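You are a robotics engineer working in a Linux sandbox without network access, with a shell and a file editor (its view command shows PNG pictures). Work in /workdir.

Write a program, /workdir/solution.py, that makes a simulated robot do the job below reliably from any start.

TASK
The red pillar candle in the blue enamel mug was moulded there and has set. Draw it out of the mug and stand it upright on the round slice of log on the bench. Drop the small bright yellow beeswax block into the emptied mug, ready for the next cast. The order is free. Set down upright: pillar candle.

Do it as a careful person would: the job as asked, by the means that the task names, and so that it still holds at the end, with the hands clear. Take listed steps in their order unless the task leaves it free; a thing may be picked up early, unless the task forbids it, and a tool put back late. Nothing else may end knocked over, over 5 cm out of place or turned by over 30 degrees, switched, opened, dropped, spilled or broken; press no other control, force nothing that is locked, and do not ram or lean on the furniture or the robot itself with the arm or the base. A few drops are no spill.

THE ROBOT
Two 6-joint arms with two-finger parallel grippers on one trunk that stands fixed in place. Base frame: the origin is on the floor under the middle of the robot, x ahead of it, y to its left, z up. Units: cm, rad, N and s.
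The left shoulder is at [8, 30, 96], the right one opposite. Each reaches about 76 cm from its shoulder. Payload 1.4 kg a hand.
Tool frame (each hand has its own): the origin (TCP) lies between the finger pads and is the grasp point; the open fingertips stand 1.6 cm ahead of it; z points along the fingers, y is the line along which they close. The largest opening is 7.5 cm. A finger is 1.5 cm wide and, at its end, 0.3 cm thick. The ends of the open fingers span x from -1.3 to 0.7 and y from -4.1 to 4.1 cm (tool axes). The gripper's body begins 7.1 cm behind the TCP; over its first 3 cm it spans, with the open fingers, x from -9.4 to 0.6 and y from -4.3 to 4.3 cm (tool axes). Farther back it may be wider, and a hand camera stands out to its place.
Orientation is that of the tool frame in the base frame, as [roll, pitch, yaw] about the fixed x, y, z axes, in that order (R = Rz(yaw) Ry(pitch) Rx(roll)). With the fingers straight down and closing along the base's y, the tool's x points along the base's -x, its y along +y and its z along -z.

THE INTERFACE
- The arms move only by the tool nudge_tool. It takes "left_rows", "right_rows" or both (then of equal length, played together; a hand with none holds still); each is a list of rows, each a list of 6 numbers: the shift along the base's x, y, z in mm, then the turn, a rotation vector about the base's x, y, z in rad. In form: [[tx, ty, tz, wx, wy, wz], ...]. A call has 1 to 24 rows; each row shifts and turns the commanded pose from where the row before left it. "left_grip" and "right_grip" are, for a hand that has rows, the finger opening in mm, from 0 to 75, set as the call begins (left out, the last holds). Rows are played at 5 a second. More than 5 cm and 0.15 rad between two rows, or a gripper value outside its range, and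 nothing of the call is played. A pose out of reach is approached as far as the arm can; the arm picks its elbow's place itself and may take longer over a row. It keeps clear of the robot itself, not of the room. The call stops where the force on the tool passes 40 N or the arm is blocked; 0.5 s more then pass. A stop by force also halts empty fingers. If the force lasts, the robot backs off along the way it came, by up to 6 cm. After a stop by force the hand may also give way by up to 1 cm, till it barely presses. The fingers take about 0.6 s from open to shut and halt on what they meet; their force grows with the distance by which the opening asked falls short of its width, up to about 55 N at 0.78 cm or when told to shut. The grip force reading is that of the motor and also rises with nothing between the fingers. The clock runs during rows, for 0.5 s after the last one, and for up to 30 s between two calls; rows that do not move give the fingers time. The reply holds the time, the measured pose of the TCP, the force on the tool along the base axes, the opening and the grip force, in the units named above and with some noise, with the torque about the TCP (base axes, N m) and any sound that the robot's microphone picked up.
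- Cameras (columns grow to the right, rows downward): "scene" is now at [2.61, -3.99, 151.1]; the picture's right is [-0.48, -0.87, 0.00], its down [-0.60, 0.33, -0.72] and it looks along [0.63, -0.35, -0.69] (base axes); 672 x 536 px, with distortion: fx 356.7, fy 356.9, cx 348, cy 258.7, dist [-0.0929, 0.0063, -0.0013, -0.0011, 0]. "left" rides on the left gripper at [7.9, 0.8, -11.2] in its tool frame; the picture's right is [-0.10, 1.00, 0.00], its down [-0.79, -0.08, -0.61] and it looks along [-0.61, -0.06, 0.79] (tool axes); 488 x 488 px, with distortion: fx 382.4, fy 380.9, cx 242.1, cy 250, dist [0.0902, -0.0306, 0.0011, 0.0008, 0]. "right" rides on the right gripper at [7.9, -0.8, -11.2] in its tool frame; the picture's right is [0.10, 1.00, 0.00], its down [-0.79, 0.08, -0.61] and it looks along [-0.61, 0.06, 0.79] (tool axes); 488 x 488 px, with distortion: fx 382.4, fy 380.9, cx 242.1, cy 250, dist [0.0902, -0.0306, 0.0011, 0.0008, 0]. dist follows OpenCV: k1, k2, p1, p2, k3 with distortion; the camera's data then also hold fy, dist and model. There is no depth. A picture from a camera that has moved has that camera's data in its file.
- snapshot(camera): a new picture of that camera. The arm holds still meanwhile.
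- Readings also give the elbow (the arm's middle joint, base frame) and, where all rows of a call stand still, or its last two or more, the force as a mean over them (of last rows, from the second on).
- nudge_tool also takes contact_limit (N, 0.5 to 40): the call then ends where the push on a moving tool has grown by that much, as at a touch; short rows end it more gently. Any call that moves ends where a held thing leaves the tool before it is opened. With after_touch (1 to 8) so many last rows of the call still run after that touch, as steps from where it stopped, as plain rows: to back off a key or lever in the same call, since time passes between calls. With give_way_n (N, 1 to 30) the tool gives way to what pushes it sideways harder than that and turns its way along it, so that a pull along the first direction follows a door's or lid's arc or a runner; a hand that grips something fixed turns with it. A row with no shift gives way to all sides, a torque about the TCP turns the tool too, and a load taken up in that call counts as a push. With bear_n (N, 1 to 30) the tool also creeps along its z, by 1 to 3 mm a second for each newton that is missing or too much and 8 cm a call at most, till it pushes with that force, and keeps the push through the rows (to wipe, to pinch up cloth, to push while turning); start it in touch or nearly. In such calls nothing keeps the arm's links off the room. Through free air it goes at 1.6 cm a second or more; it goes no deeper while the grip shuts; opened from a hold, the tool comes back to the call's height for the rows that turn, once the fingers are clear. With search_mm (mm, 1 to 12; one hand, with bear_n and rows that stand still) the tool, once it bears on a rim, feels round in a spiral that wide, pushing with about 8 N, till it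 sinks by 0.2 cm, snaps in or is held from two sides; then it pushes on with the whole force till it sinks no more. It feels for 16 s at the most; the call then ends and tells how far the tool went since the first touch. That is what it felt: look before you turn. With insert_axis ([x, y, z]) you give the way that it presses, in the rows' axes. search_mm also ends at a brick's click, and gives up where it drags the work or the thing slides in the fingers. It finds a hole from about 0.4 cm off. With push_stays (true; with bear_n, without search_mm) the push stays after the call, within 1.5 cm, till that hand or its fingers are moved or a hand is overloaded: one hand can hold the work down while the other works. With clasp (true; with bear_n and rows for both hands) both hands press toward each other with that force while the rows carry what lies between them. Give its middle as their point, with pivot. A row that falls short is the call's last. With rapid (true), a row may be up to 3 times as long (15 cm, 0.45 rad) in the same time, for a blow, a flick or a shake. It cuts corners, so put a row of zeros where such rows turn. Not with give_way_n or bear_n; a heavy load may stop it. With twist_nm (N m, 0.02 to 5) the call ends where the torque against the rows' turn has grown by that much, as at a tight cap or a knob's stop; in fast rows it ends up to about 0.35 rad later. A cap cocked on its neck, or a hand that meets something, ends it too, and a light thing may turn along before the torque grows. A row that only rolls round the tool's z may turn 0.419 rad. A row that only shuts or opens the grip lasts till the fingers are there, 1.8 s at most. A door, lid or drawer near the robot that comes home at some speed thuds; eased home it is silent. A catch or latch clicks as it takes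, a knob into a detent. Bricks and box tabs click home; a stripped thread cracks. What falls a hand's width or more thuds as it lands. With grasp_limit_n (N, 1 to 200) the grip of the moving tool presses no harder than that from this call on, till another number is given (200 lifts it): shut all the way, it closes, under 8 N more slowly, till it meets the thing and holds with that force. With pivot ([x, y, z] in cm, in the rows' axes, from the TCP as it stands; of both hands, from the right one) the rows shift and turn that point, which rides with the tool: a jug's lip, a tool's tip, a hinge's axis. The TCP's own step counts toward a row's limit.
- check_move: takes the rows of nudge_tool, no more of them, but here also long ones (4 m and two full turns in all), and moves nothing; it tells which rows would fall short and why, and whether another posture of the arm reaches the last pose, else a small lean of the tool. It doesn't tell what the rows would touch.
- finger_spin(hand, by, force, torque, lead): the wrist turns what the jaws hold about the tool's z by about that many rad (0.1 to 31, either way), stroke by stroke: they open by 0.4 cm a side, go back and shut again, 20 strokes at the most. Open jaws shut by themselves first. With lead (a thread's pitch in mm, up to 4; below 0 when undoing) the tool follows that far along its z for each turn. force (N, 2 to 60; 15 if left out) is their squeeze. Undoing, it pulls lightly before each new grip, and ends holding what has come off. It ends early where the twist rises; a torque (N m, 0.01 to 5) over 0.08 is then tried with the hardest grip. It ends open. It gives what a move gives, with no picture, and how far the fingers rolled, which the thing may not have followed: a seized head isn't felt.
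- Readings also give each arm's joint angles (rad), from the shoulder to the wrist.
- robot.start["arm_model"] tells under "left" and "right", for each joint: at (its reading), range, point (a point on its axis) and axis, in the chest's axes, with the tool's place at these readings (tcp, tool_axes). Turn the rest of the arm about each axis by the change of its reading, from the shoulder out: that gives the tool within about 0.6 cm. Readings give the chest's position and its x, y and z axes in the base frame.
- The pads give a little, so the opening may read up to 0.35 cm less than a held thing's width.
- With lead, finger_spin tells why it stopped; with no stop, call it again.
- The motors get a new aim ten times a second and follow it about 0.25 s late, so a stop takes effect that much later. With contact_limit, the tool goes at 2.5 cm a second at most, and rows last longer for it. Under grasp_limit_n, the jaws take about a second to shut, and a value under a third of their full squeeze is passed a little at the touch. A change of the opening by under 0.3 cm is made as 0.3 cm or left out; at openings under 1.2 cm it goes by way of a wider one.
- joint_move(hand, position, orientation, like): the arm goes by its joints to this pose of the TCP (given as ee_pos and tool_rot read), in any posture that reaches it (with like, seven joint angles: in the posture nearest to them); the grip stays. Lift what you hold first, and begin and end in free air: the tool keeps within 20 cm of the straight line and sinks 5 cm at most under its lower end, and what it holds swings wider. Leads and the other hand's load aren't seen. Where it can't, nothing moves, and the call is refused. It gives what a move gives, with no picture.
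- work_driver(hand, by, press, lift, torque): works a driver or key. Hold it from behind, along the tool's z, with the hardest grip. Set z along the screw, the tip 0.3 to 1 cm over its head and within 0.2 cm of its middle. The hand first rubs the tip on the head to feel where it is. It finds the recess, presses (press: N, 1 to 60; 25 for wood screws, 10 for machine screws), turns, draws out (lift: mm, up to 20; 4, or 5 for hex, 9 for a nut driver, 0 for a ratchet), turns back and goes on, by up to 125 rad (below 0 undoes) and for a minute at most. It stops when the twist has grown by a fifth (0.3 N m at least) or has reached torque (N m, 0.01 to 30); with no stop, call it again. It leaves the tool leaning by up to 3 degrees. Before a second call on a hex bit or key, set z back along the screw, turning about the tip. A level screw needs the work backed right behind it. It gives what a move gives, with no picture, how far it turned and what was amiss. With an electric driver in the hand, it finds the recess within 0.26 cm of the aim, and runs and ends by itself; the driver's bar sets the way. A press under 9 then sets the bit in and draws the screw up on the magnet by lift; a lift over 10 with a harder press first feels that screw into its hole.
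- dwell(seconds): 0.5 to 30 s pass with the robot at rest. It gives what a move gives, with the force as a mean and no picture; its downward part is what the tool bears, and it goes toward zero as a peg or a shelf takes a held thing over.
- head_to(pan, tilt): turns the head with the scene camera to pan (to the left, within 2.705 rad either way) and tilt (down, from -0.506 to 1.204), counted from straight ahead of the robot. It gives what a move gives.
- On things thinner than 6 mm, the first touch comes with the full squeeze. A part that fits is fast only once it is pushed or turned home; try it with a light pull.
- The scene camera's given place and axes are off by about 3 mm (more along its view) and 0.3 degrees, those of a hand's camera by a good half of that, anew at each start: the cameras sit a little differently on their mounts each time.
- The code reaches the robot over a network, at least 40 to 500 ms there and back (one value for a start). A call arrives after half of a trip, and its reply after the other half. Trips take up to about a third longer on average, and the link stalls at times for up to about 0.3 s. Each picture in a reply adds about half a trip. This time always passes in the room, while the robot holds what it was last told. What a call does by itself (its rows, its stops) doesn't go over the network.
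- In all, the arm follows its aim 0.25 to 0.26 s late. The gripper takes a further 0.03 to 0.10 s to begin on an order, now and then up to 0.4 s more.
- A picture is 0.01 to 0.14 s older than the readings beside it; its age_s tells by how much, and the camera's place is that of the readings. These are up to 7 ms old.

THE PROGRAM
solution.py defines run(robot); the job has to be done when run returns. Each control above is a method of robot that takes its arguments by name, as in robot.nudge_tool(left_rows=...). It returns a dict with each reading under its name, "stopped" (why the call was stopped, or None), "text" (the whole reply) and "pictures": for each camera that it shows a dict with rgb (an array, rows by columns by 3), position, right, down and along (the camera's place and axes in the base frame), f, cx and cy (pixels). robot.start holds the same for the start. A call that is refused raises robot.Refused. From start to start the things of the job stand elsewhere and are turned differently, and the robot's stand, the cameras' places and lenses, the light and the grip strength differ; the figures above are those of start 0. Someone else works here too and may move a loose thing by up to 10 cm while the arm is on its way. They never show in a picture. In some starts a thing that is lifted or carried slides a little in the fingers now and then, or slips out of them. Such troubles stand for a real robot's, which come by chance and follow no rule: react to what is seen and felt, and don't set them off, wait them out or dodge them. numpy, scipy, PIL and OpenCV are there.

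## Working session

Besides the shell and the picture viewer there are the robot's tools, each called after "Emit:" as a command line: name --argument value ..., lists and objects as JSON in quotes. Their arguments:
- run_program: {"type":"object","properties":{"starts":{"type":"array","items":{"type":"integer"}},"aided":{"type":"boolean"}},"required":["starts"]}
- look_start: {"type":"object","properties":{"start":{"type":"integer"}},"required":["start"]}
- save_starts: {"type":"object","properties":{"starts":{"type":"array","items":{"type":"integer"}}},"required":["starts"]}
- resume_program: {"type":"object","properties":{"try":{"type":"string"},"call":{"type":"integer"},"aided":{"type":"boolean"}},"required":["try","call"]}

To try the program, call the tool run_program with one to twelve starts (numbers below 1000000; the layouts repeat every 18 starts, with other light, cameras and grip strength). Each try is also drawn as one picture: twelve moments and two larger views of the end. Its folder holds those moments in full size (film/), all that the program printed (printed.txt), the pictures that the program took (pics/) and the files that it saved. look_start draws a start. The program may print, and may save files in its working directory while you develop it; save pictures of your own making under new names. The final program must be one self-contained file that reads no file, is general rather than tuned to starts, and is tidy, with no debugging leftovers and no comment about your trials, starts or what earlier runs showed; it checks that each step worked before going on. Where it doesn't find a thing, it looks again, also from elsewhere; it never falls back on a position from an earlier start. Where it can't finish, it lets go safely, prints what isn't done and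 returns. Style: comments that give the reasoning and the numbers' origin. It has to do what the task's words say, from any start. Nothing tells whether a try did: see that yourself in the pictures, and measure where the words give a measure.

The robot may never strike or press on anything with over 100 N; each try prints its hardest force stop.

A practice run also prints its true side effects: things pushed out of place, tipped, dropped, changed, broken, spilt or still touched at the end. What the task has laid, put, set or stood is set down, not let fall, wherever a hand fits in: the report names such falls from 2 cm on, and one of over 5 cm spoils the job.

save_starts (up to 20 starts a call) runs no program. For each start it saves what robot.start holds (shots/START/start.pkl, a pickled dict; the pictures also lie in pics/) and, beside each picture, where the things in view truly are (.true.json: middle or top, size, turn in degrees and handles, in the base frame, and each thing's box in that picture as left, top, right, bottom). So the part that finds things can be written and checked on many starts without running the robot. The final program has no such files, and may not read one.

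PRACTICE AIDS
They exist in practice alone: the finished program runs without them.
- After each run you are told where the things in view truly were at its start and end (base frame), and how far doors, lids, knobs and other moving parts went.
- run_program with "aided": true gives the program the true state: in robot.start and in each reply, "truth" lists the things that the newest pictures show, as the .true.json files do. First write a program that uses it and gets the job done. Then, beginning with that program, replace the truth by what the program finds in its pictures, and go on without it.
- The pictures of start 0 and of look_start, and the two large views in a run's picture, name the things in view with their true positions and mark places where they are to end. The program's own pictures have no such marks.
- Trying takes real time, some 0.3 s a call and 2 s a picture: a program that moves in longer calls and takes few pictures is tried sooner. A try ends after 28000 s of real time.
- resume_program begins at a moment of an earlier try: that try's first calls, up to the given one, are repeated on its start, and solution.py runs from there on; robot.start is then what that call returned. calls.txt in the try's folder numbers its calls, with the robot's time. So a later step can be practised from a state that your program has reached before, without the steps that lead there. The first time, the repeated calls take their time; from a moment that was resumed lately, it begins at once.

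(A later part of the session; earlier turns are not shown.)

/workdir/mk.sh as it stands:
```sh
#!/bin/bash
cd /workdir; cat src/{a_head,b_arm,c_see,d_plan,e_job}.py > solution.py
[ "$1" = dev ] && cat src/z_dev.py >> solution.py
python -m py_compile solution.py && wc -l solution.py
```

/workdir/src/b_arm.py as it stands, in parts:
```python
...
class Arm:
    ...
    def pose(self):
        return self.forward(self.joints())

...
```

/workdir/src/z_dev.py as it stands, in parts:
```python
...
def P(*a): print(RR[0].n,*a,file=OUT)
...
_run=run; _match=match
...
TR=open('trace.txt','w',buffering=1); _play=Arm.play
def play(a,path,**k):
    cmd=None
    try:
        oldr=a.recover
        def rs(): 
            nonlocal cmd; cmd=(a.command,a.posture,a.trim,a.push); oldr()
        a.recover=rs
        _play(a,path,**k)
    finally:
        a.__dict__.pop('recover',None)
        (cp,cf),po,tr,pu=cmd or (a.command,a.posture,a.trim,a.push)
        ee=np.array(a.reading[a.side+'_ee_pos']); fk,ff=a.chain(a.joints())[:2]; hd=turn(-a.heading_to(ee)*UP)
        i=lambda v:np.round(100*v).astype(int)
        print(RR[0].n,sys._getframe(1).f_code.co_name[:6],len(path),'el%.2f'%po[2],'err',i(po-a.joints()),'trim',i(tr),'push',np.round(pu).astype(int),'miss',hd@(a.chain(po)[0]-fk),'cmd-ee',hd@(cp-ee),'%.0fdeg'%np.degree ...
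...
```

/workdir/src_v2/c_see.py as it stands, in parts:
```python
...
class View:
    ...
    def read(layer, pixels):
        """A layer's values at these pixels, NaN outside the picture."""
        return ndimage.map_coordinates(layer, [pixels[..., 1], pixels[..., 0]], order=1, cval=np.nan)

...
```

Emit:
run_program --starts '[18,19,20,21,23,25,30,34]' --aided true

```text
start 18: the program crashed; ended at 15 s after 9 calls; force stops 0; side effects: none; picture: runs/017_start18/film.png
truly, at the start (base frame, cm): pillar candle middle [58.0, -23.1, 99.6], turned -90.0 degrees; plain log slice middle [59.9, -5.5, 92.7], turned 13.0 degrees; beeswax block middle [55.1, -35.5, 93.5], turned -56.0 degrees; enamel mug middle [59.9, -23.1, 96.3], turned 0.0 degrees; wicked candle jar middle [55.0, 12.9, 95.5], turned -90.0 degrees; birdhouse front middle [55.0, 58.0, 92.9], turned 2.0 degrees; old horseshoe middle [54.7, -58.0, 92.5], turned -90.0 degrees
truly, at the end (base frame, cm): pillar candle middle [58.0, -23.1, 99.6], turned -90.0 degrees; plain log slice middle [59.9, -5.5, 92.7], turned 13.0 degrees; enamel mug middle [59.9, -23.1, 96.3], turned 0.0 degrees; birdhouse front middle [55.0, 58.0, 92.9], turned 2.0 degrees; electric branding iron middle [74.2, -38.0, 95.6], turned 0.0 degrees; branding iron switch middle [77.0, -38.0, 99.4], turned to -0.0 degrees (shut 0.0, open 50.0); tumbler switch middle [79.0, -9.5, 95.6], turned to 0.0 degrees (shut 0.0, open 50.0); old horseshoe middle [54.7, -58.0, 92.5], turned -90.0 degrees; wicked candle jar middle [55.0, 12.9, 95.5], turned -90.0 degrees; tumbler lid middle [87.5, -10.0, 107.2], turned to -0.0 degrees (shut 0.0, open 100.0)
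truly, parts that move: wire wheel switch turns from 0 (shut) to 50 (open) degrees: -0 at the start, -0 to -0 on the way, -0 at the end; tumbler lid turns from 0 (shut) to 100 (open) degrees: -0 at the start, -0 to -0 on the way, -0 at the end; branding iron switch turns from 0 (shut) to 50 (open) degrees: -0 at the start, -0 to -0 on the way, -0 at the end; tumbler switch turns from 0 (shut) to 50 (open) degrees: 0 at the start, 0 to 0 on the way, 0 at the end
Traceback (most recent call last):
  File "solution.py", line 1055, in move_candle
    self.take_candle(plan)
    ~~~~~~~~~~~~~~~~^^^^^^
  File "solution.py", line 1333, in g
    try: r=fn(*a,**k)
           ~~^^^^^^^^
  File "solution.py", line 1071, in take_candle
    arm.glide(*backed_off(plan.grip(foot), distance), step=1)
    ~~~~~~~~~^^^^^^^^^^^^^^^^^^^^^^^^^^^^^^^^^^^^^^^^^^^^^^^^
  File "solution.py", line 289, in glide
    self.play(self.line(place, frame, **manner), load)
    ~~~~~~~~~^^^^^^^^^^^^^^^^^^^^^^^^^^^^^^^^^^^^^^^^^
TypeError: play() takes 2 positional arguments but 3 were given

During handling of the above exception, another exception occurred:

Traceback (most recent call last):
  File "solution.py", line 1348, in run
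    try: _run(RR[0])
         ~~~~^^^^^^^
  File "solution.py", line 1288, in run
    job.work()
    ~~~~~~~~^^
  File "solution.py", line 1279, in work
    step()
    ~~~~^^
  File "solution.py", line 1061, in move_candle
    self.withdraw(arm, backed_off((place, frame), 9)[0] - place)
    ~~~~~~~~~~~~~^^^^^^^^^^^^^^^^^^^^^^^^^^^^^^^^^^^^^^^^^^^^^^^
  File "solution.py", line 1037, in withdraw
    arm.glide(arm.forward(arm.posture)[0] + way, lean=0.5)
    ~~~~~~~~~^^^^^^^^^^^^^^^^^^^^^^^^^^^^^^^^^^^^^^^^^^^^^
  File "solution.py", line 289, in glide
    self.play(self.line(place, frame, **manner), load)
    ~~~~~~~~~^^^^^^^^^^^^^^^^^^^^^^^^^^^^^^^^^^^^^^^^^
TypeError: play() takes 2 positional arguments but 3 were given

start 19: the program crashed; ended at 19 s after 9 calls; force stops 0; side effects: none; picture: runs/017_start19/film.png
truly, at the start (base frame, cm): pillar candle middle [68.0, -2.0, 99.6], turned -90.0 degrees; plain log slice middle [74.0, 16.6, 92.7], turned 1.0 degrees; beeswax block middle [67.0, -16.4, 93.5], turned -6.0 degrees; wicked candle jar middle [65.0, 34.0, 95.5], turned -90.0 degrees; birdhouse front middle [65.0, 63.0, 92.9], turned 2.0 degrees; enamel mug middle [69.9, -2.0, 96.3], turned 0.0 degrees
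truly, at the end (base frame, cm): pillar candle middle [68.0, -2.0, 99.6], turned -90.0 degrees; beeswax block middle [67.0, -16.4, 93.5], turned -6.0 degrees; enamel mug middle [69.9, -2.0, 96.3], turned 0.0 degrees; wicked candle jar middle [65.0, 34.0, 95.5], turned -90.0 degrees; wax spigot middle [88.5, 23.1, 108.3], turned to 0.0 degrees (shut 0.0, open 80.0); old horseshoe middle [64.7, -53.0, 92.5], turned -90.0 degrees; craft drawer middle [78.3, 6.0, 74.5], slid to 0.0 (shut 0.0, open 42.0); wax melter dial middle [93.2, 18.2, 98.0], turned to 0.0 degrees (shut 0.0, open 90.0); tumbler lid middle [97.5, -5.0, 107.2], turned to -0.0 degrees (shut 0.0, open 100.0); stone tumbler middle [99.2, -5.0, 99.9], turned -90.0 degrees
truly, parts that move: wax spigot turns from 0 (shut) to 80 (open) degrees: 0 at the start, 0 to 0 on the way, 0 at the end; tumbler lid turns from 0 (shut) to 100 (open) degrees: -0 at the start, -0 to -0 on the way, -0 at the end; wax melter dial turns from 0 (shut) to 90 (open) degrees: 0 at the start, 0 to 0 on the way, 0 at the end; craft drawer slides from 0 (shut) to 420 (open) mm: 0 at the start, 0 to 0 on the way, 0 at the end
Traceback (most recent call last):
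  File "solution.py", line 1055, in move_candle
    self.take_candle(plan)
    ~~~~~~~~~~~~~~~~^^^^^^
  File "solution.py", line 1333, in g
    try: r=fn(*a,**k)
           ~~^^^^^^^^
  File "solution.py", line 1071, in take_candle
    arm.glide(*backed_off(plan.grip(foot), distance), step=1)
    ~~~~~~~~~^^^^^^^^^^^^^^^^^^^^^^^^^^^^^^^^^^^^^^^^^^^^^^^^
  File "solution.py", line 289, in glide
    self.play(self.line(place, frame, **manner), load)
    ~~~~~~~~~^^^^^^^^^^^^^^^^^^^^^^^^^^^^^^^^^^^^^^^^^
TypeError: play() takes 2 positional arguments but 3 were given

During handling of the above exception, another exception occurred:

Traceback (most recent call last):
  File "solution.py", line 1348, in run
    try: _run(RR[0])
         ~~~~^^^^^^^
  File "solution.py", line 1288, in run
    job.work()
    ~~~~~~~~^^
  File "solution.py", line 1279, in work
    step()
    ~~~~^^
  File "solution.py", line 1061, in move_candle
    self.withdraw(arm, backed_off((place, frame), 9)[0] - place)
    ~~~~~~~~~~~~~^^^^^^^^^^^^^^^^^^^^^^^^^^^^^^^^^^^^^^^^^^^^^^^
  File "solution.py", line 1037, in withdraw
    arm.glide(arm.forward(arm.posture)[0] + way, lean=0.5)
    ~~~~~~~~~^^^^^^^^^^^^^^^^^^^^^^^^^^^^^^^^^^^^^^^^^^^^^
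  File "solution.py", line 289, in glide
    self.play(self.line(place, frame, **manner), load)
    ~~~~~~~~~^^^^^^^^^^^^^^^^^^^^^^^^^^^^^^^^^^^^^^^^^
TypeError: play() takes 2 positional arguments but 3 were given

start 20: the program crashed; ended at 18 s after 9 calls; force stops 0; side effects: none; picture: runs/017_start20/film.png
truly, at the start (base frame, cm): pillar candle middle [66.3, -7.0, 99.6], turned -90.0 degrees; plain log slice middle [69.4, 11.8, 92.7], turned 158.0 degrees; beeswax block middle [60.9, -15.8, 93.5], turned -175.0 degrees; wicked candle jar middle [63.3, 29.0, 95.5], turned -90.0 degrees; beeswax block middle [68.5, -22.1, 73.0], turned -94.0 degrees; enamel mug middle [68.2, -7.0, 96.3], turned 0.0 degrees; birdhouse front middle [60.0, 63.0, 92.9], turned 2.0 degrees; electric branding iron middle [79.2, -33.0, 95.6], turned 0.0 degrees; craft drawer middle [73.3, 6.0, 74.5], slid to 0.0 (shut 0.0, open 42.0); branding iron switch middle [82.0, -33.0, 99.4], turned to -0.0 degrees (shut 0.0, open 50.0)
truly, at the end (base frame, cm): pillar candle middle [66.3, -7.0, 99.6], turned -90.0 degrees; beeswax block middle [60.9, -15.8, 93.5], turned -175.0 degrees; enamel mug middle [68.2, -7.0, 96.3], turned 0.0 degrees; tumbler switch middle [84.0, -4.5, 95.6], turned to 0.0 degrees (shut 0.0, open 50.0); wicked candle jar middle [63.3, 29.0, 95.5], turned -90.0 degrees; old horseshoe middle [59.7, -53.0, 92.5], turned -90.0 degrees; craft drawer middle [73.3, 6.0, 74.5], slid to 0.0 (shut 0.0, open 42.0); tumbler lid middle [92.5, -5.0, 107.2], turned to -0.0 degrees (shut 0.0, open 100.0); wax spigot middle [83.5, 23.1, 108.3], turned to 0.0 degrees (shut 0.0, open 80.0); wax melter dial middle [88.2, 18.2, 98.0], turned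 to 0.0 degrees (shut 0.0, open 90.0); stone tumbler middle [94.2, -5.0, 99.9], turned -90.0 degrees; electric branding iron middle [79.2, -33.0, 95.6], turned 0.0 degrees; branding iron switch middle [82.0, -33.0, 99.4], turned to -0.0 degrees (shut 0.0, open 50.0); wax melter middle [92.0, 25.0, 104.0], turned -90.0 degrees
truly, parts that move: craft drawer slides from 0 (shut) to 420 (open) mm: 0 at the start, 0 to 0 on the way, 0 at the end; branding iron switch turns from 0 (shut) to 50 (open) degrees: -0 at the start, -0 to -0 on the way, -0 at the end; tumbler switch turns from 0 (shut) to 50 (open) degrees: 0 at the start, 0 to 0 on the way, 0 at the end; tumbler lid turns from 0 (shut) to 100 (open) degrees: -0 at the start, -0 to -0 on the way, -0 at the end; wax spigot turns from 0 (shut) to 80 (open) degrees: 0 at the start, 0 to 0 on the way, 0 at the end; wax melter dial turns from 0 (shut) to 90 (open) degrees: 0 at the start, 0 to 0 on the way, 0 at the end
Traceback (most recent call last):
  File "solution.py", line 1055, in move_candle
    self.take_candle(plan)
    ~~~~~~~~~~~~~~~~^^^^^^
  File "solution.py", line 1333, in g
    try: r=fn(*a,**k)
           ~~^^^^^^^^
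  File "solution.py", line 1071, in take_candle
    arm.glide(*backed_off(plan.grip(foot), distance), step=1)
    ~~~~~~~~~^^^^^^^^^^^^^^^^^^^^^^^^^^^^^^^^^^^^^^^^^^^^^^^^
  File "solution.py", line 289, in glide
    self.play(self.line(place, frame, **manner), load)
    ~~~~~~~~~^^^^^^^^^^^^^^^^^^^^^^^^^^^^^^^^^^^^^^^^^
TypeError: play() takes 2 positional arguments but 3 were given

During handling of the above exception, another exception occurred:

Traceback (most recent call last):
  File "solution.py", line 1348, in run
    try: _run(RR[0])
         ~~~~^^^^^^^
  File "solution.py", line 1288, in run
    job.work()
    ~~~~~~~~^^
  File "solution.py", line 1279, in work
    step()
    ~~~~^^
  File "solution.py", line 1061, in move_candle
    self.withdraw(arm, backed_off((place, frame), 9)[0] - place)
    ~~~~~~~~~~~~~^^^^^^^^^^^^^^^^^^^^^^^^^^^^^^^^^^^^^^^^^^^^^^^
  File "solution.py", line 1037, in withdraw
    arm.glide(arm.forward(arm.posture)[0] + way, lean=0.5)
    ~~~~~~~~~^^^^^^^^^^^^^^^^^^^^^^^^^^^^^^^^^^^^^^^^^^^^^
  File "solution.py", line 289, in glide
    self.play(self.line(place, frame, **manner), load)
    ~~~~~~~~~^^^^^^^^^^^^^^^^^^^^^^^^^^^^^^^^^^^^^^^^^
TypeError: play() takes 2 positional arguments but 3 were given

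start 21: the program crashed; ended at 16 s after 9 calls; force stops 0; side effects: none; picture: runs/017_start21/film.png
truly, at the start (base frame, cm): pillar candle middle [68.0, 4.6, 99.6], turned -90.0 degrees; plain log slice middle [63.7, 16.9, 92.7], turned -124.0 degrees; beeswax block middle [59.7, -23.1, 93.5], turned 43.0 degrees; wicked candle jar middle [65.0, 40.6, 95.5], turned -90.0 degrees; enamel mug middle [69.9, 4.6, 96.3], turned 0.0 degrees; birdhouse front middle [65.0, 68.0, 92.9], turned 2.0 degrees
truly, at the end (base frame, cm): pillar candle middle [68.0, 4.6, 99.6], turned -90.0 degrees; plain log slice middle [63.7, 16.9, 92.7], turned -124.0 degrees; beeswax block middle [59.7, -23.1, 93.5], turned 43.0 degrees; enamel mug middle [69.9, 4.6, 96.3], turned 0.0 degrees; wicked candle jar middle [65.0, 40.6, 95.5], turned -90.0 degrees; wax spigot middle [88.5, 28.1, 108.3], turned to 0.0 degrees (shut 0.0, open 80.0); craft drawer middle [78.3, 11.0, 74.5], slid to 0.0 (shut 0.0, open 42.0); old horseshoe middle [64.7, -48.0, 92.5], turned -90.0 degrees; wax melter dial middle [93.2, 23.2, 98.0], turned to 0.0 degrees (shut 0.0, open 90.0); tumbler lid middle [97.5, 0.0, 107.2], turned to -0.0 degrees (shut 0.0, open 100.0); stone tumbler middle [99.2, 0.0, 99.9], turned -90.0 degrees
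truly, parts that move: wax spigot turns from 0 (shut) to 80 (open) degrees: 0 at the start, 0 to 0 on the way, 0 at the end; craft drawer slides from 0 (shut) to 420 (open) mm: 0 at the start, 0 to 0 on the way, 0 at the end; wax melter dial turns from 0 (shut) to 90 (open) degrees: 0 at the start, 0 to 0 on the way, 0 at the end; tumbler lid turns from 0 (shut) to 100 (open) degrees: -0 at the start, -0 to -0 on the way, -0 at the end
Traceback (most recent call last):
  File "solution.py", line 1055, in move_candle
    self.take_candle(plan)
    ~~~~~~~~~~~~~~~~^^^^^^
  File "solution.py", line 1333, in g
    try: r=fn(*a,**k)
           ~~^^^^^^^^
  File "solution.py", line 1071, in take_candle
    arm.glide(*backed_off(plan.grip(foot), distance), step=1)
    ~~~~~~~~~^^^^^^^^^^^^^^^^^^^^^^^^^^^^^^^^^^^^^^^^^^^^^^^^
  File "solution.py", line 289, in glide
    self.play(self.line(place, frame, **manner), load)
    ~~~~~~~~~^^^^^^^^^^^^^^^^^^^^^^^^^^^^^^^^^^^^^^^^^
TypeError: play() takes 2 positional arguments but 3 were given

During handling of the above exception, another exception occurred:

Traceback (most recent call last):
  File "solution.py", line 1348, in run
    try: _run(RR[0])
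         ~~~~^^^^^^^
  File "solution.py", line 1288, in run
    job.work()
    ~~~~~~~~^^
  File "solution.py", line 1279, in work
    step()
    ~~~~^^
  File "solution.py", line 1061, in move_candle
    self.withdraw(arm, backed_off((place, frame), 9)[0] - place)
    ~~~~~~~~~~~~~^^^^^^^^^^^^^^^^^^^^^^^^^^^^^^^^^^^^^^^^^^^^^^^
  File "solution.py", line 1037, in withdraw
    arm.glide(arm.forward(arm.posture)[0] + way, lean=0.5)
    ~~~~~~~~~^^^^^^^^^^^^^^^^^^^^^^^^^^^^^^^^^^^^^^^^^^^^^
  File "solution.py", line 289, in glide
    self.play(self.line(place, frame, **manner), load)
    ~~~~~~~~~^^^^^^^^^^^^^^^^^^^^^^^^^^^^^^^^^^^^^^^^^
TypeError: play() takes 2 positional arguments but 3 were given

start 23: the program crashed; ended at 15 s after 9 calls; force stops 0; side effects: none; picture: runs/017_start23/film.png
truly, at the start (base frame, cm): pillar candle middle [63.0, -21.9, 99.6], turned -90.0 degrees; plain log slice middle [66.1, -0.7, 92.7], turned 32.0 degrees; beeswax block middle [54.4, -36.8, 93.5], turned -105.0 degrees; enamel mug middle [64.9, -21.9, 96.3], turned 0.0 degrees; wicked candle jar middle [60.0, 14.1, 95.5], turned -90.0 degrees; beeswax block middle [68.5, -27.1, 73.0], turned -94.0 degrees; beeswax block middle [68.6, 27.0, 73.0], turned -98.0 degrees; birdhouse front middle [60.0, 58.0, 92.9], turned 2.0 degrees; beeswax block middle [68.4, -18.2, 73.0], turned -90.0 degrees; beeswax block middle [68.5, 18.1, 73.0], turned -100.0 degrees; old horseshoe middle [59.7, -58.0, 92.5], turned -90.0 degrees; electric branding iron middle [79.2, -38.0, 95.6], turned 0.0 degrees
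truly, at the end (base frame, cm): pillar candle middle [63.0, -21.9, 99.6], turned -90.0 degrees; plain log slice middle [66.1, -0.7, 92.7], turned 32.0 degrees; beeswax block middle [54.4, -36.8, 93.5], turned -105.0 degrees; enamel mug middle [64.9, -21.9, 96.3], turned 0.0 degrees; birdhouse front middle [60.0, 58.0, 92.9], turned 2.0 degrees; electric branding iron middle [79.2, -38.0, 95.6], turned 0.0 degrees; branding iron switch middle [82.0, -38.0, 99.4], turned to -0.0 degrees (shut 0.0, open 50.0); tumbler switch middle [84.0, -9.5, 95.6], turned to 0.0 degrees (shut 0.0, open 50.0); old horseshoe middle [59.7, -58.0, 92.5], turned -90.0 degrees; wicked candle jar middle [60.0, 14.1, 95.5], turned -90.0 degrees; tumbler lid middle [92.5, -10.0, 107.2], turned to -0.0 degrees (shut 0.0, open 100.0); birch block middle [60.0, 78.0, 94.5], turned -86.0 degrees; stone tumbler middle [94.2, -10.0, 99.9], turned -90.0 degrees
truly, parts that move: branding iron switch turns from 0 (shut) to 50 (open) degrees: -0 at the start, -0 to -0 on the way, -0 at the end; tumbler lid turns from 0 (shut) to 100 (open) degrees: -0 at the start, -0 to -0 on the way, -0 at the end; tumbler switch turns from 0 (shut) to 50 (open) degrees: 0 at the start, 0 to 0 on the way, 0 at the end
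Traceback (most recent call last):
  File "solution.py", line 1055, in move_candle
    self.take_candle(plan)
    ~~~~~~~~~~~~~~~~^^^^^^
  File "solution.py", line 1333, in g
    try: r=fn(*a,**k)
           ~~^^^^^^^^
  File "solution.py", line 1071, in take_candle
    arm.glide(*backed_off(plan.grip(foot), distance), step=1)
    ~~~~~~~~~^^^^^^^^^^^^^^^^^^^^^^^^^^^^^^^^^^^^^^^^^^^^^^^^
  File "solution.py", line 289, in glide
    self.play(self.line(place, frame, **manner), load)
    ~~~~~~~~~^^^^^^^^^^^^^^^^^^^^^^^^^^^^^^^^^^^^^^^^^
TypeError: play() takes 2 positional arguments but 3 were given

During handling of the above exception, another exception occurred:

Traceback (most recent call last):
  File "solution.py", line 1348, in run
    try: _run(RR[0])
         ~~~~^^^^^^^
  File "solution.py", line 1288, in run
    job.work()
    ~~~~~~~~^^
  File "solution.py", line 1279, in work
    step()
    ~~~~^^
  File "solution.py", line 1061, in move_candle
    self.withdraw(arm, backed_off((place, frame), 9)[0] - place)
    ~~~~~~~~~~~~~^^^^^^^^^^^^^^^^^^^^^^^^^^^^^^^^^^^^^^^^^^^^^^^
  File "solution.py", line 1037, in withdraw
    arm.glide(arm.forward(arm.posture)[0] + way, lean=0.5)
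    ~~~~~~~~~^^^^^^^^^^^^^^^^^^^^^^^^^^^^^^^^^^^^^^^^^^^^^
  File "solution.py", line 289, in glide
    self.play(self.line(place, frame, **manner), load)
    ~~~~~~~~~^^^^^^^^^^^^^^^^^^^^^^^^^^^^^^^^^^^^^^^^^
TypeError: play() takes 2 positional arguments but 3 were given

start 25: the program crashed; ended at 16 s after 9 calls; force stops 0; side effects: none; picture: runs/017_start25/film.png
truly, at the start (base frame, cm): pillar candle middle [63.0, -12.3, 99.6], turned -90.0 degrees; plain log slice middle [59.4, 3.8, 92.7], turned -24.0 degrees; beeswax block middle [58.5, -34.0, 93.5], turned 51.0 degrees; wicked candle jar middle [60.0, 23.7, 95.5], turned -90.0 degrees; enamel mug middle [64.9, -12.3, 96.3], turned 0.0 degrees; beeswax block middle [68.5, 28.1, 73.0], turned -100.0 degrees; beeswax block middle [68.6, 37.0, 73.0], turned -98.0 degrees; beeswax block middle [68.3, 19.2, 73.0], turned -97.0 degrees; craft drawer middle [73.3, 11.0, 74.5], slid to 0.0 (shut 0.0, open 42.0); electric branding iron middle [79.2, -28.0, 95.6], turned 0.0 degrees; branding iron switch middle [82.0, -28.0, 99.4], turned to -0.0 degrees (shut 0.0, open 50.0); wire wheel switch middle [72.0, -60.0, 95.0], turned to -0.0 degrees (shut 0.0, open 50.0)
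truly, at the end (base frame, cm): pillar candle middle [63.0, -12.3, 99.6], turned -90.0 degrees; plain log slice middle [59.4, 3.8, 92.7], turned -24.0 degrees; enamel mug middle [64.9, -12.3, 96.3], turned 0.0 degrees; electric branding iron middle [79.2, -28.0, 95.6], turned 0.0 degrees; branding iron switch middle [82.0, -28.0, 99.4], turned to -0.0 degrees (shut 0.0, open 50.0); old horseshoe middle [59.7, -48.0, 92.5], turned -90.0 degrees; tumbler switch middle [84.0, 0.5, 95.6], turned to 0.0 degrees (shut 0.0, open 50.0); birdhouse front middle [60.0, 68.0, 92.9], turned 2.0 degrees; wicked candle jar middle [60.0, 23.7, 95.5], turned -90.0 degrees; tumbler lid middle [92.5, 0.0, 107.2], turned to -0.0 degrees (shut 0.0, open 100.0); stone tumbler middle [94.2, 0.0, 99.9], turned -90.0 degrees
truly, parts that move: craft drawer slides from 0 (shut) to 420 (open) mm: 0 at the start, 0 to 0 on the way, 0 at the end; branding iron switch turns from 0 (shut) to 50 (open) degrees: -0 at the start, -0 to -0 on the way, -0 at the end; wire wheel switch turns from 0 (shut) to 50 (open) degrees: -0 at the start, -0 to -0 on the way, -0 at the end; tumbler switch turns from 0 (shut) to 50 (open) degrees: 0 at the start, 0 to 0 on the way, 0 at the end; tumbler lid turns from 0 (shut) to 100 (open) degrees: -0 at the start, -0 to -0 on the way, -0 at the end
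Traceback (most recent call last):
  File "solution.py", line 1055, in move_candle
    self.take_candle(plan)
    ~~~~~~~~~~~~~~~~^^^^^^
  File "solution.py", line 1333, in g
    try: r=fn(*a,**k)
           ~~^^^^^^^^
  File "solution.py", line 1071, in take_candle
    arm.glide(*backed_off(plan.grip(foot), distance), step=1)
    ~~~~~~~~~^^^^^^^^^^^^^^^^^^^^^^^^^^^^^^^^^^^^^^^^^^^^^^^^
  File "solution.py", line 289, in glide
    self.play(self.line(place, frame, **manner), load)
    ~~~~~~~~~^^^^^^^^^^^^^^^^^^^^^^^^^^^^^^^^^^^^^^^^^
TypeError: play() takes 2 positional arguments but 3 were given

During handling of the above exception, another exception occurred:

Traceback (most recent call last):
  File "solution.py", line 1348, in run
    try: _run(RR[0])
         ~~~~^^^^^^^
  File "solution.py", line 1288, in run
    job.work()
    ~~~~~~~~^^
  File "solution.py", line 1279, in work
    step()
    ~~~~^^
  File "solution.py", line 1061, in move_candle
    self.withdraw(arm, backed_off((place, frame), 9)[0] - place)
    ~~~~~~~~~~~~~^^^^^^^^^^^^^^^^^^^^^^^^^^^^^^^^^^^^^^^^^^^^^^^
  File "solution.py", line 1037, in withdraw
    arm.glide(arm.forward(arm.posture)[0] + way, lean=0.5)
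    ~~~~~~~~~^^^^^^^^^^^^^^^^^^^^^^^^^^^^^^^^^^^^^^^^^^^^^
  File "solution.py", line 289, in glide
    self.play(self.line(place, frame, **manner), load)
    ~~~~~~~~~^^^^^^^^^^^^^^^^^^^^^^^^^^^^^^^^^^^^^^^^^
TypeError: play() takes 2 positional arguments but 3 were given

start 30: the program crashed; ended at 17 s after 10 calls; force stops 0; side effects: none; picture: runs/017_start30/film.png
truly, at the start (base frame, cm): pillar candle middle [63.0, -14.5, 99.6], turned -90.0 degrees; plain log slice middle [70.4, 9.6, 92.7], turned 0.0 degrees; wicked candle jar middle [60.0, 21.5, 95.5], turned -90.0 degrees; enamel mug middle [64.9, -14.5, 96.3], turned 0.0 degrees; beeswax block middle [68.6, 32.0, 73.0], turned -98.0 degrees; beeswax block middle [68.5, -22.1, 73.0], turned -94.0 degrees; beeswax block middle [68.5, 23.1, 73.0], turned -100.0 degrees; beeswax block middle [68.5, 41.1, 73.0], turned -100.0 degrees; birdhouse front middle [60.0, 63.0, 92.9], turned 2.0 degrees; electric branding iron middle [79.2, -33.0, 95.6], turned 0.0 degrees; branding iron switch middle [82.0, -33.0, 99.4], turned to -0.0 degrees (shut 0.0, open 50.0); craft drawer middle [73.3, 6.0, 74.5], slid to 0.0 (shut 0.0, open 42.0)
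truly, at the end (base frame, cm): pillar candle middle [63.0, -14.5, 99.6], turned -90.0 degrees; plain log slice middle [70.4, 9.6, 92.7], turned 0.0 degrees; beeswax block middle [55.6, -39.4, 93.5], turned -134.0 degrees; enamel mug middle [64.9, -14.5, 96.3], turned 0.0 degrees; wicked candle jar middle [60.0, 21.5, 95.5], turned -90.0 degrees; tumbler switch middle [84.0, -4.5, 95.6], turned to 0.0 degrees (shut 0.0, open 50.0); old horseshoe middle [59.7, -53.0, 92.5], turned -90.0 degrees; electric branding iron middle [79.2, -33.0, 95.6], turned 0.0 degrees; branding iron switch middle [82.0, -33.0, 99.4], turned to -0.0 degrees (shut 0.0, open 50.0); tumbler lid middle [92.5, -5.0, 107.2], turned to -0.0 degrees (shut 0.0, open 100.0); craft drawer middle [73.3, 6.0, 74.5], slid to 0.0 (shut 0.0, open 42.0); stone tumbler middle [94.2, -5.0, 99.9], turned -90.0 degrees; wax spigot middle [83.5, 23.1, 108.3], turned to 0.0 degrees (shut 0.0, open 80.0); wax melter dial middle [88.2, 18.2, 98.0], turned to 0.0 degrees (shut 0.0, open 90.0)
truly, parts that move: branding iron switch turns from 0 (shut) to 50 (open) degrees: -0 at the start, -0 to -0 on the way, -0 at the end; craft drawer slides from 0 (shut) to 420 (open) mm: 0 at the start, 0 to 0 on the way, 0 at the end; tumbler switch turns from 0 (shut) to 50 (open) degrees: 0 at the start, 0 to 0 on the way, 0 at the end; tumbler lid turns from 0 (shut) to 100 (open) degrees: -0 at the start, -0 to -0 on the way, -0 at the end; wax spigot turns from 0 (shut) to 80 (open) degrees: 0 at the start, 0 to 0 on the way, 0 at the end; wax melter dial turns from 0 (shut) to 90 (open) degrees: 0 at the start, 0 to 0 on the way, 0 at the end
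Traceback (most recent call last):
  File "solution.py", line 1055, in move_candle
    self.take_candle(plan)
    ~~~~~~~~~~~~~~~~^^^^^^
  File "solution.py", line 1333, in g
    try: r=fn(*a,**k)
           ~~^^^^^^^^
  File "solution.py", line 1071, in take_candle
    arm.glide(*backed_off(plan.grip(foot), distance), step=1)
    ~~~~~~~~~^^^^^^^^^^^^^^^^^^^^^^^^^^^^^^^^^^^^^^^^^^^^^^^^
  File "solution.py", line 289, in glide
    self.play(self.line(place, frame, **manner), load)
    ~~~~~~~~~^^^^^^^^^^^^^^^^^^^^^^^^^^^^^^^^^^^^^^^^^
TypeError: play() takes 2 positional arguments but 3 were given

During handling of the above exception, another exception occurred:

Traceback (most recent call last):
  File "solution.py", line 1348, in run
    try: _run(RR[0])
         ~~~~^^^^^^^
  File "solution.py", line 1288, in run
    job.work()
    ~~~~~~~~^^
  File "solution.py", line 1279, in work
    step()
    ~~~~^^
  File "solution.py", line 1061, in move_candle
    self.withdraw(arm, backed_off((place, frame), 9)[0] - place)
    ~~~~~~~~~~~~~^^^^^^^^^^^^^^^^^^^^^^^^^^^^^^^^^^^^^^^^^^^^^^^
  File "solution.py", line 1037, in withdraw
    arm.glide(arm.forward(arm.posture)[0] + way, lean=0.5)
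    ~~~~~~~~~^^^^^^^^^^^^^^^^^^^^^^^^^^^^^^^^^^^^^^^^^^^^^
  File "solution.py", line 289, in glide
    self.play(self.line(place, frame, **manner), load)
    ~~~~~~~~~^^^^^^^^^^^^^^^^^^^^^^^^^^^^^^^^^^^^^^^^^
TypeError: play() takes 2 positional arguments but 3 were given

start 34: the program crashed; ended at 19 s after 10 calls; force stops 0; side effects: none; picture: runs/017_start34/film.png
truly, at the start (base frame, cm): pillar candle middle [63.0, -14.4, 99.6], turned -90.0 degrees; plain log slice middle [67.4, 10.2, 92.7], turned 82.0 degrees; beeswax block middle [54.6, -33.1, 93.5], turned 53.0 degrees; wicked candle jar middle [60.0, 21.6, 95.5], turned -90.0 degrees; enamel mug middle [64.9, -14.4, 96.3], turned 0.0 degrees; beeswax block middle [68.5, -22.1, 73.0], turned -94.0 degrees; birdhouse front middle [60.0, 63.0, 92.9], turned 2.0 degrees; electric branding iron middle [79.2, -33.0, 95.6], turned 0.0 degrees; craft drawer middle [73.3, 6.0, 74.5], slid to 0.0 (shut 0.0, open 42.0)
truly, at the end (base frame, cm): pillar candle middle [63.0, -14.4, 99.6], turned -90.0 degrees; plain log slice middle [67.4, 10.2, 92.7], turned 82.0 degrees; beeswax block middle [54.6, -33.1, 93.5], turned 53.0 degrees; enamel mug middle [64.9, -14.4, 96.3], turned 0.0 degrees; wicked candle jar middle [60.0, 21.6, 95.5], turned -90.0 degrees; old horseshoe middle [59.7, -53.0, 92.5], turned -90.0 degrees; electric branding iron middle [79.2, -33.0, 95.6], turned 0.0 degrees; tumbler lid middle [92.5, -5.0, 107.2], turned to -0.0 degrees (shut 0.0, open 100.0); craft drawer middle [73.3, 6.0, 74.5], slid to 0.0 (shut 0.0, open 42.0); stone tumbler middle [94.2, -5.0, 99.9], turned -90.0 degrees; wax spigot middle [83.5, 23.1, 108.3], turned to 0.0 degrees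 (shut 0.0, open 80.0); wax melter dial middle [88.2, 18.2, 98.0], turned to 0.0 degrees (shut 0.0, open 90.0)
truly, parts that move: craft drawer slides from 0 (shut) to 420 (open) mm: 0 at the start, 0 to 0 on the way, 0 at the end; tumbler lid turns from 0 (shut) to 100 (open) degrees: -0 at the start, -0 to -0 on the way, -0 at the end; wax spigot turns from 0 (shut) to 80 (open) degrees: 0 at the start, 0 to 0 on the way, 0 at the end; wax melter dial turns from 0 (shut) to 90 (open) degrees: 0 at the start, 0 to 0 on the way, 0 at the end
Traceback (most recent call last):
  File "solution.py", line 1055, in move_candle
    self.take_candle(plan)
    ~~~~~~~~~~~~~~~~^^^^^^
  File "solution.py", line 1333, in g
    try: r=fn(*a,**k)
           ~~^^^^^^^^
  File "solution.py", line 1071, in take_candle
    arm.glide(*backed_off(plan.grip(foot), distance), step=1)
    ~~~~~~~~~^^^^^^^^^^^^^^^^^^^^^^^^^^^^^^^^^^^^^^^^^^^^^^^^
  File "solution.py", line 289, in glide
    self.play(self.line(place, frame, **manner), load)
    ~~~~~~~~~^^^^^^^^^^^^^^^^^^^^^^^^^^^^^^^^^^^^^^^^^
TypeError: play() takes 2 positional arguments but 3 were given

During handling of the above exception, another exception occurred:

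Traceback (most recent call last):
  File "solution.py", line 1348, in run
    try: _run(RR[0])
         ~~~~^^^^^^^
  File "solution.py", line 1288, in run
    job.work()
    ~~~~~~~~^^
  File "solution.py", line 1279, in work
    step()
    ~~~~^^
  File "solution.py", line 1061, in move_candle
    self.withdraw(arm, backed_off((place, frame), 9)[0] - place)
    ~~~~~~~~~~~~~^^^^^^^^^^^^^^^^^^^^^^^^^^^^^^^^^^^^^^^^^^^^^^^
  File "solution.py", line 1037, in withdraw
    arm.glide(arm.forward(arm.posture)[0] + way, lean=0.5)
    ~~~~~~~~~^^^^^^^^^^^^^^^^^^^^^^^^^^^^^^^^^^^^^^^^^^^^^
  File "solution.py", line 289, in glide
    self.play(self.line(place, frame, **manner), load)
    ~~~~~~~~~^^^^^^^^^^^^^^^^^^^^^^^^^^^^^^^^^^^^^^^^^
TypeError: play() takes 2 positional arguments but 3 were given
```

```bash
cd /workdir && python - <<'EOF'
p='src/z_dev.py'; s=open(p).read()
s=s.replace("def play(a,path,**k):","def play(a,path,*ar,**k):").replace("_play(a,path,**k)","_play(a,path,*ar,**k)")
s=s.replace("""    try: _run(RR[0])
""","""    try: _run(RR[0])
    except Exception:
        import traceback; P('CRASH',traceback.format_exc()); print('CRASH')
""")
open(p,'w').write(s)
EOF
./mk.sh dev; cat > rep.sh <<'EOF'
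#!/bin/bash
# short report of a dev run: ./rep.sh 018
cd /workdir; for d in runs/$1_*; do echo "== $d"; grep -E "STOP|SND|setback|CRASH|Error|release|slid [1-9]|slid 0.[1-9]|s0\.[0-7].*xx" $d/out.txt | sed 's/the commanded pose.*//; s/| C.*M\[/| M[/; s/ L\[.*//' | cut -c1-130; grep "fit align" $d/out.txt | awk '{s=substr($NF,2)+0; if (s<0.85) print}' | cut -c1-100; grep survey $d/out.txt | tail -1 | sed 's/.*fill/fill/'; done
EOF
chmod +x rep.sh
```

```text
1367 solution.py
```

Emit:
run_program --starts '[18]' --aided true

```text
start 18: the program ran to its end; ended at 95 s after 61 calls; force stops 0; side effects: none; picture: runs/018_start18/film.png
truly, at the start (base frame, cm): pillar candle middle [58.0, -23.1, 99.6], turned -90.0 degrees; plain log slice middle [59.9, -5.5, 92.7], turned 13.0 degrees; beeswax block middle [55.1, -35.5, 93.5], turned -56.0 degrees; enamel mug middle [59.9, -23.1, 96.3], turned 0.0 degrees; wicked candle jar middle [55.0, 12.9, 95.5], turned -90.0 degrees; birdhouse front middle [55.0, 58.0, 92.9], turned 2.0 degrees; old horseshoe middle [54.7, -58.0, 92.5], turned -90.0 degrees
truly, at the end (base frame, cm): pillar candle middle [60.4, -5.4, 100.4], turned -74.0 degrees; plain log slice middle [59.9, -5.5, 92.7], turned 13.0 degrees; beeswax block middle [57.5, -21.7, 95.6], turned 34.0 degrees; birdhouse front middle [55.0, 58.0, 92.9], turned 2.0 degrees; old horseshoe middle [54.7, -58.0, 92.5], turned -90.0 degrees; enamel mug middle [59.7, -23.0, 96.3], turned -1.0 degrees; birch block middle [55.0, 78.0, 94.5], turned -86.0 degrees; wicked candle jar middle [55.0, 12.9, 95.5], turned -90.0 degrees; wire wheel switch middle [67.0, -70.0, 95.0], turned to -0.0 degrees (shut 0.0, open 50.0)
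truly, parts that move: wire wheel switch turns from 0 (shut) to 50 (open) degrees: -0 at the start, -0 to -0 on the way, -0 at the end; tumbler lid turns from 0 (shut) to 100 (open) degrees: -0 at the start, -0 to -0 on the way, -0 at the end; branding iron switch turns from 0 (shut) to 50 (open) degrees: -0 at the start, -0 to -0 on the way, -0 at the end; tumbler switch turns from 0 (shut) to 50 (open) degrees: 0 at the start, 0 to 0 on the way, 0 at the end; craft drawer slides from 0 (shut) to 420 (open) mm: 0 at the start, 0 to 0 on the way, 0 at the end; wax melter dial turns from 0 (shut) to 90 (open) degrees: 0 at the start, 0 to 0 on the way, 0 at the end; wax spigot turns from 0 (shut) to 80 (open) degrees: 0 at the start, 0 to 0 on the way, 0 at the end
Done: the candle stands on the log and the block is in the mug.
```

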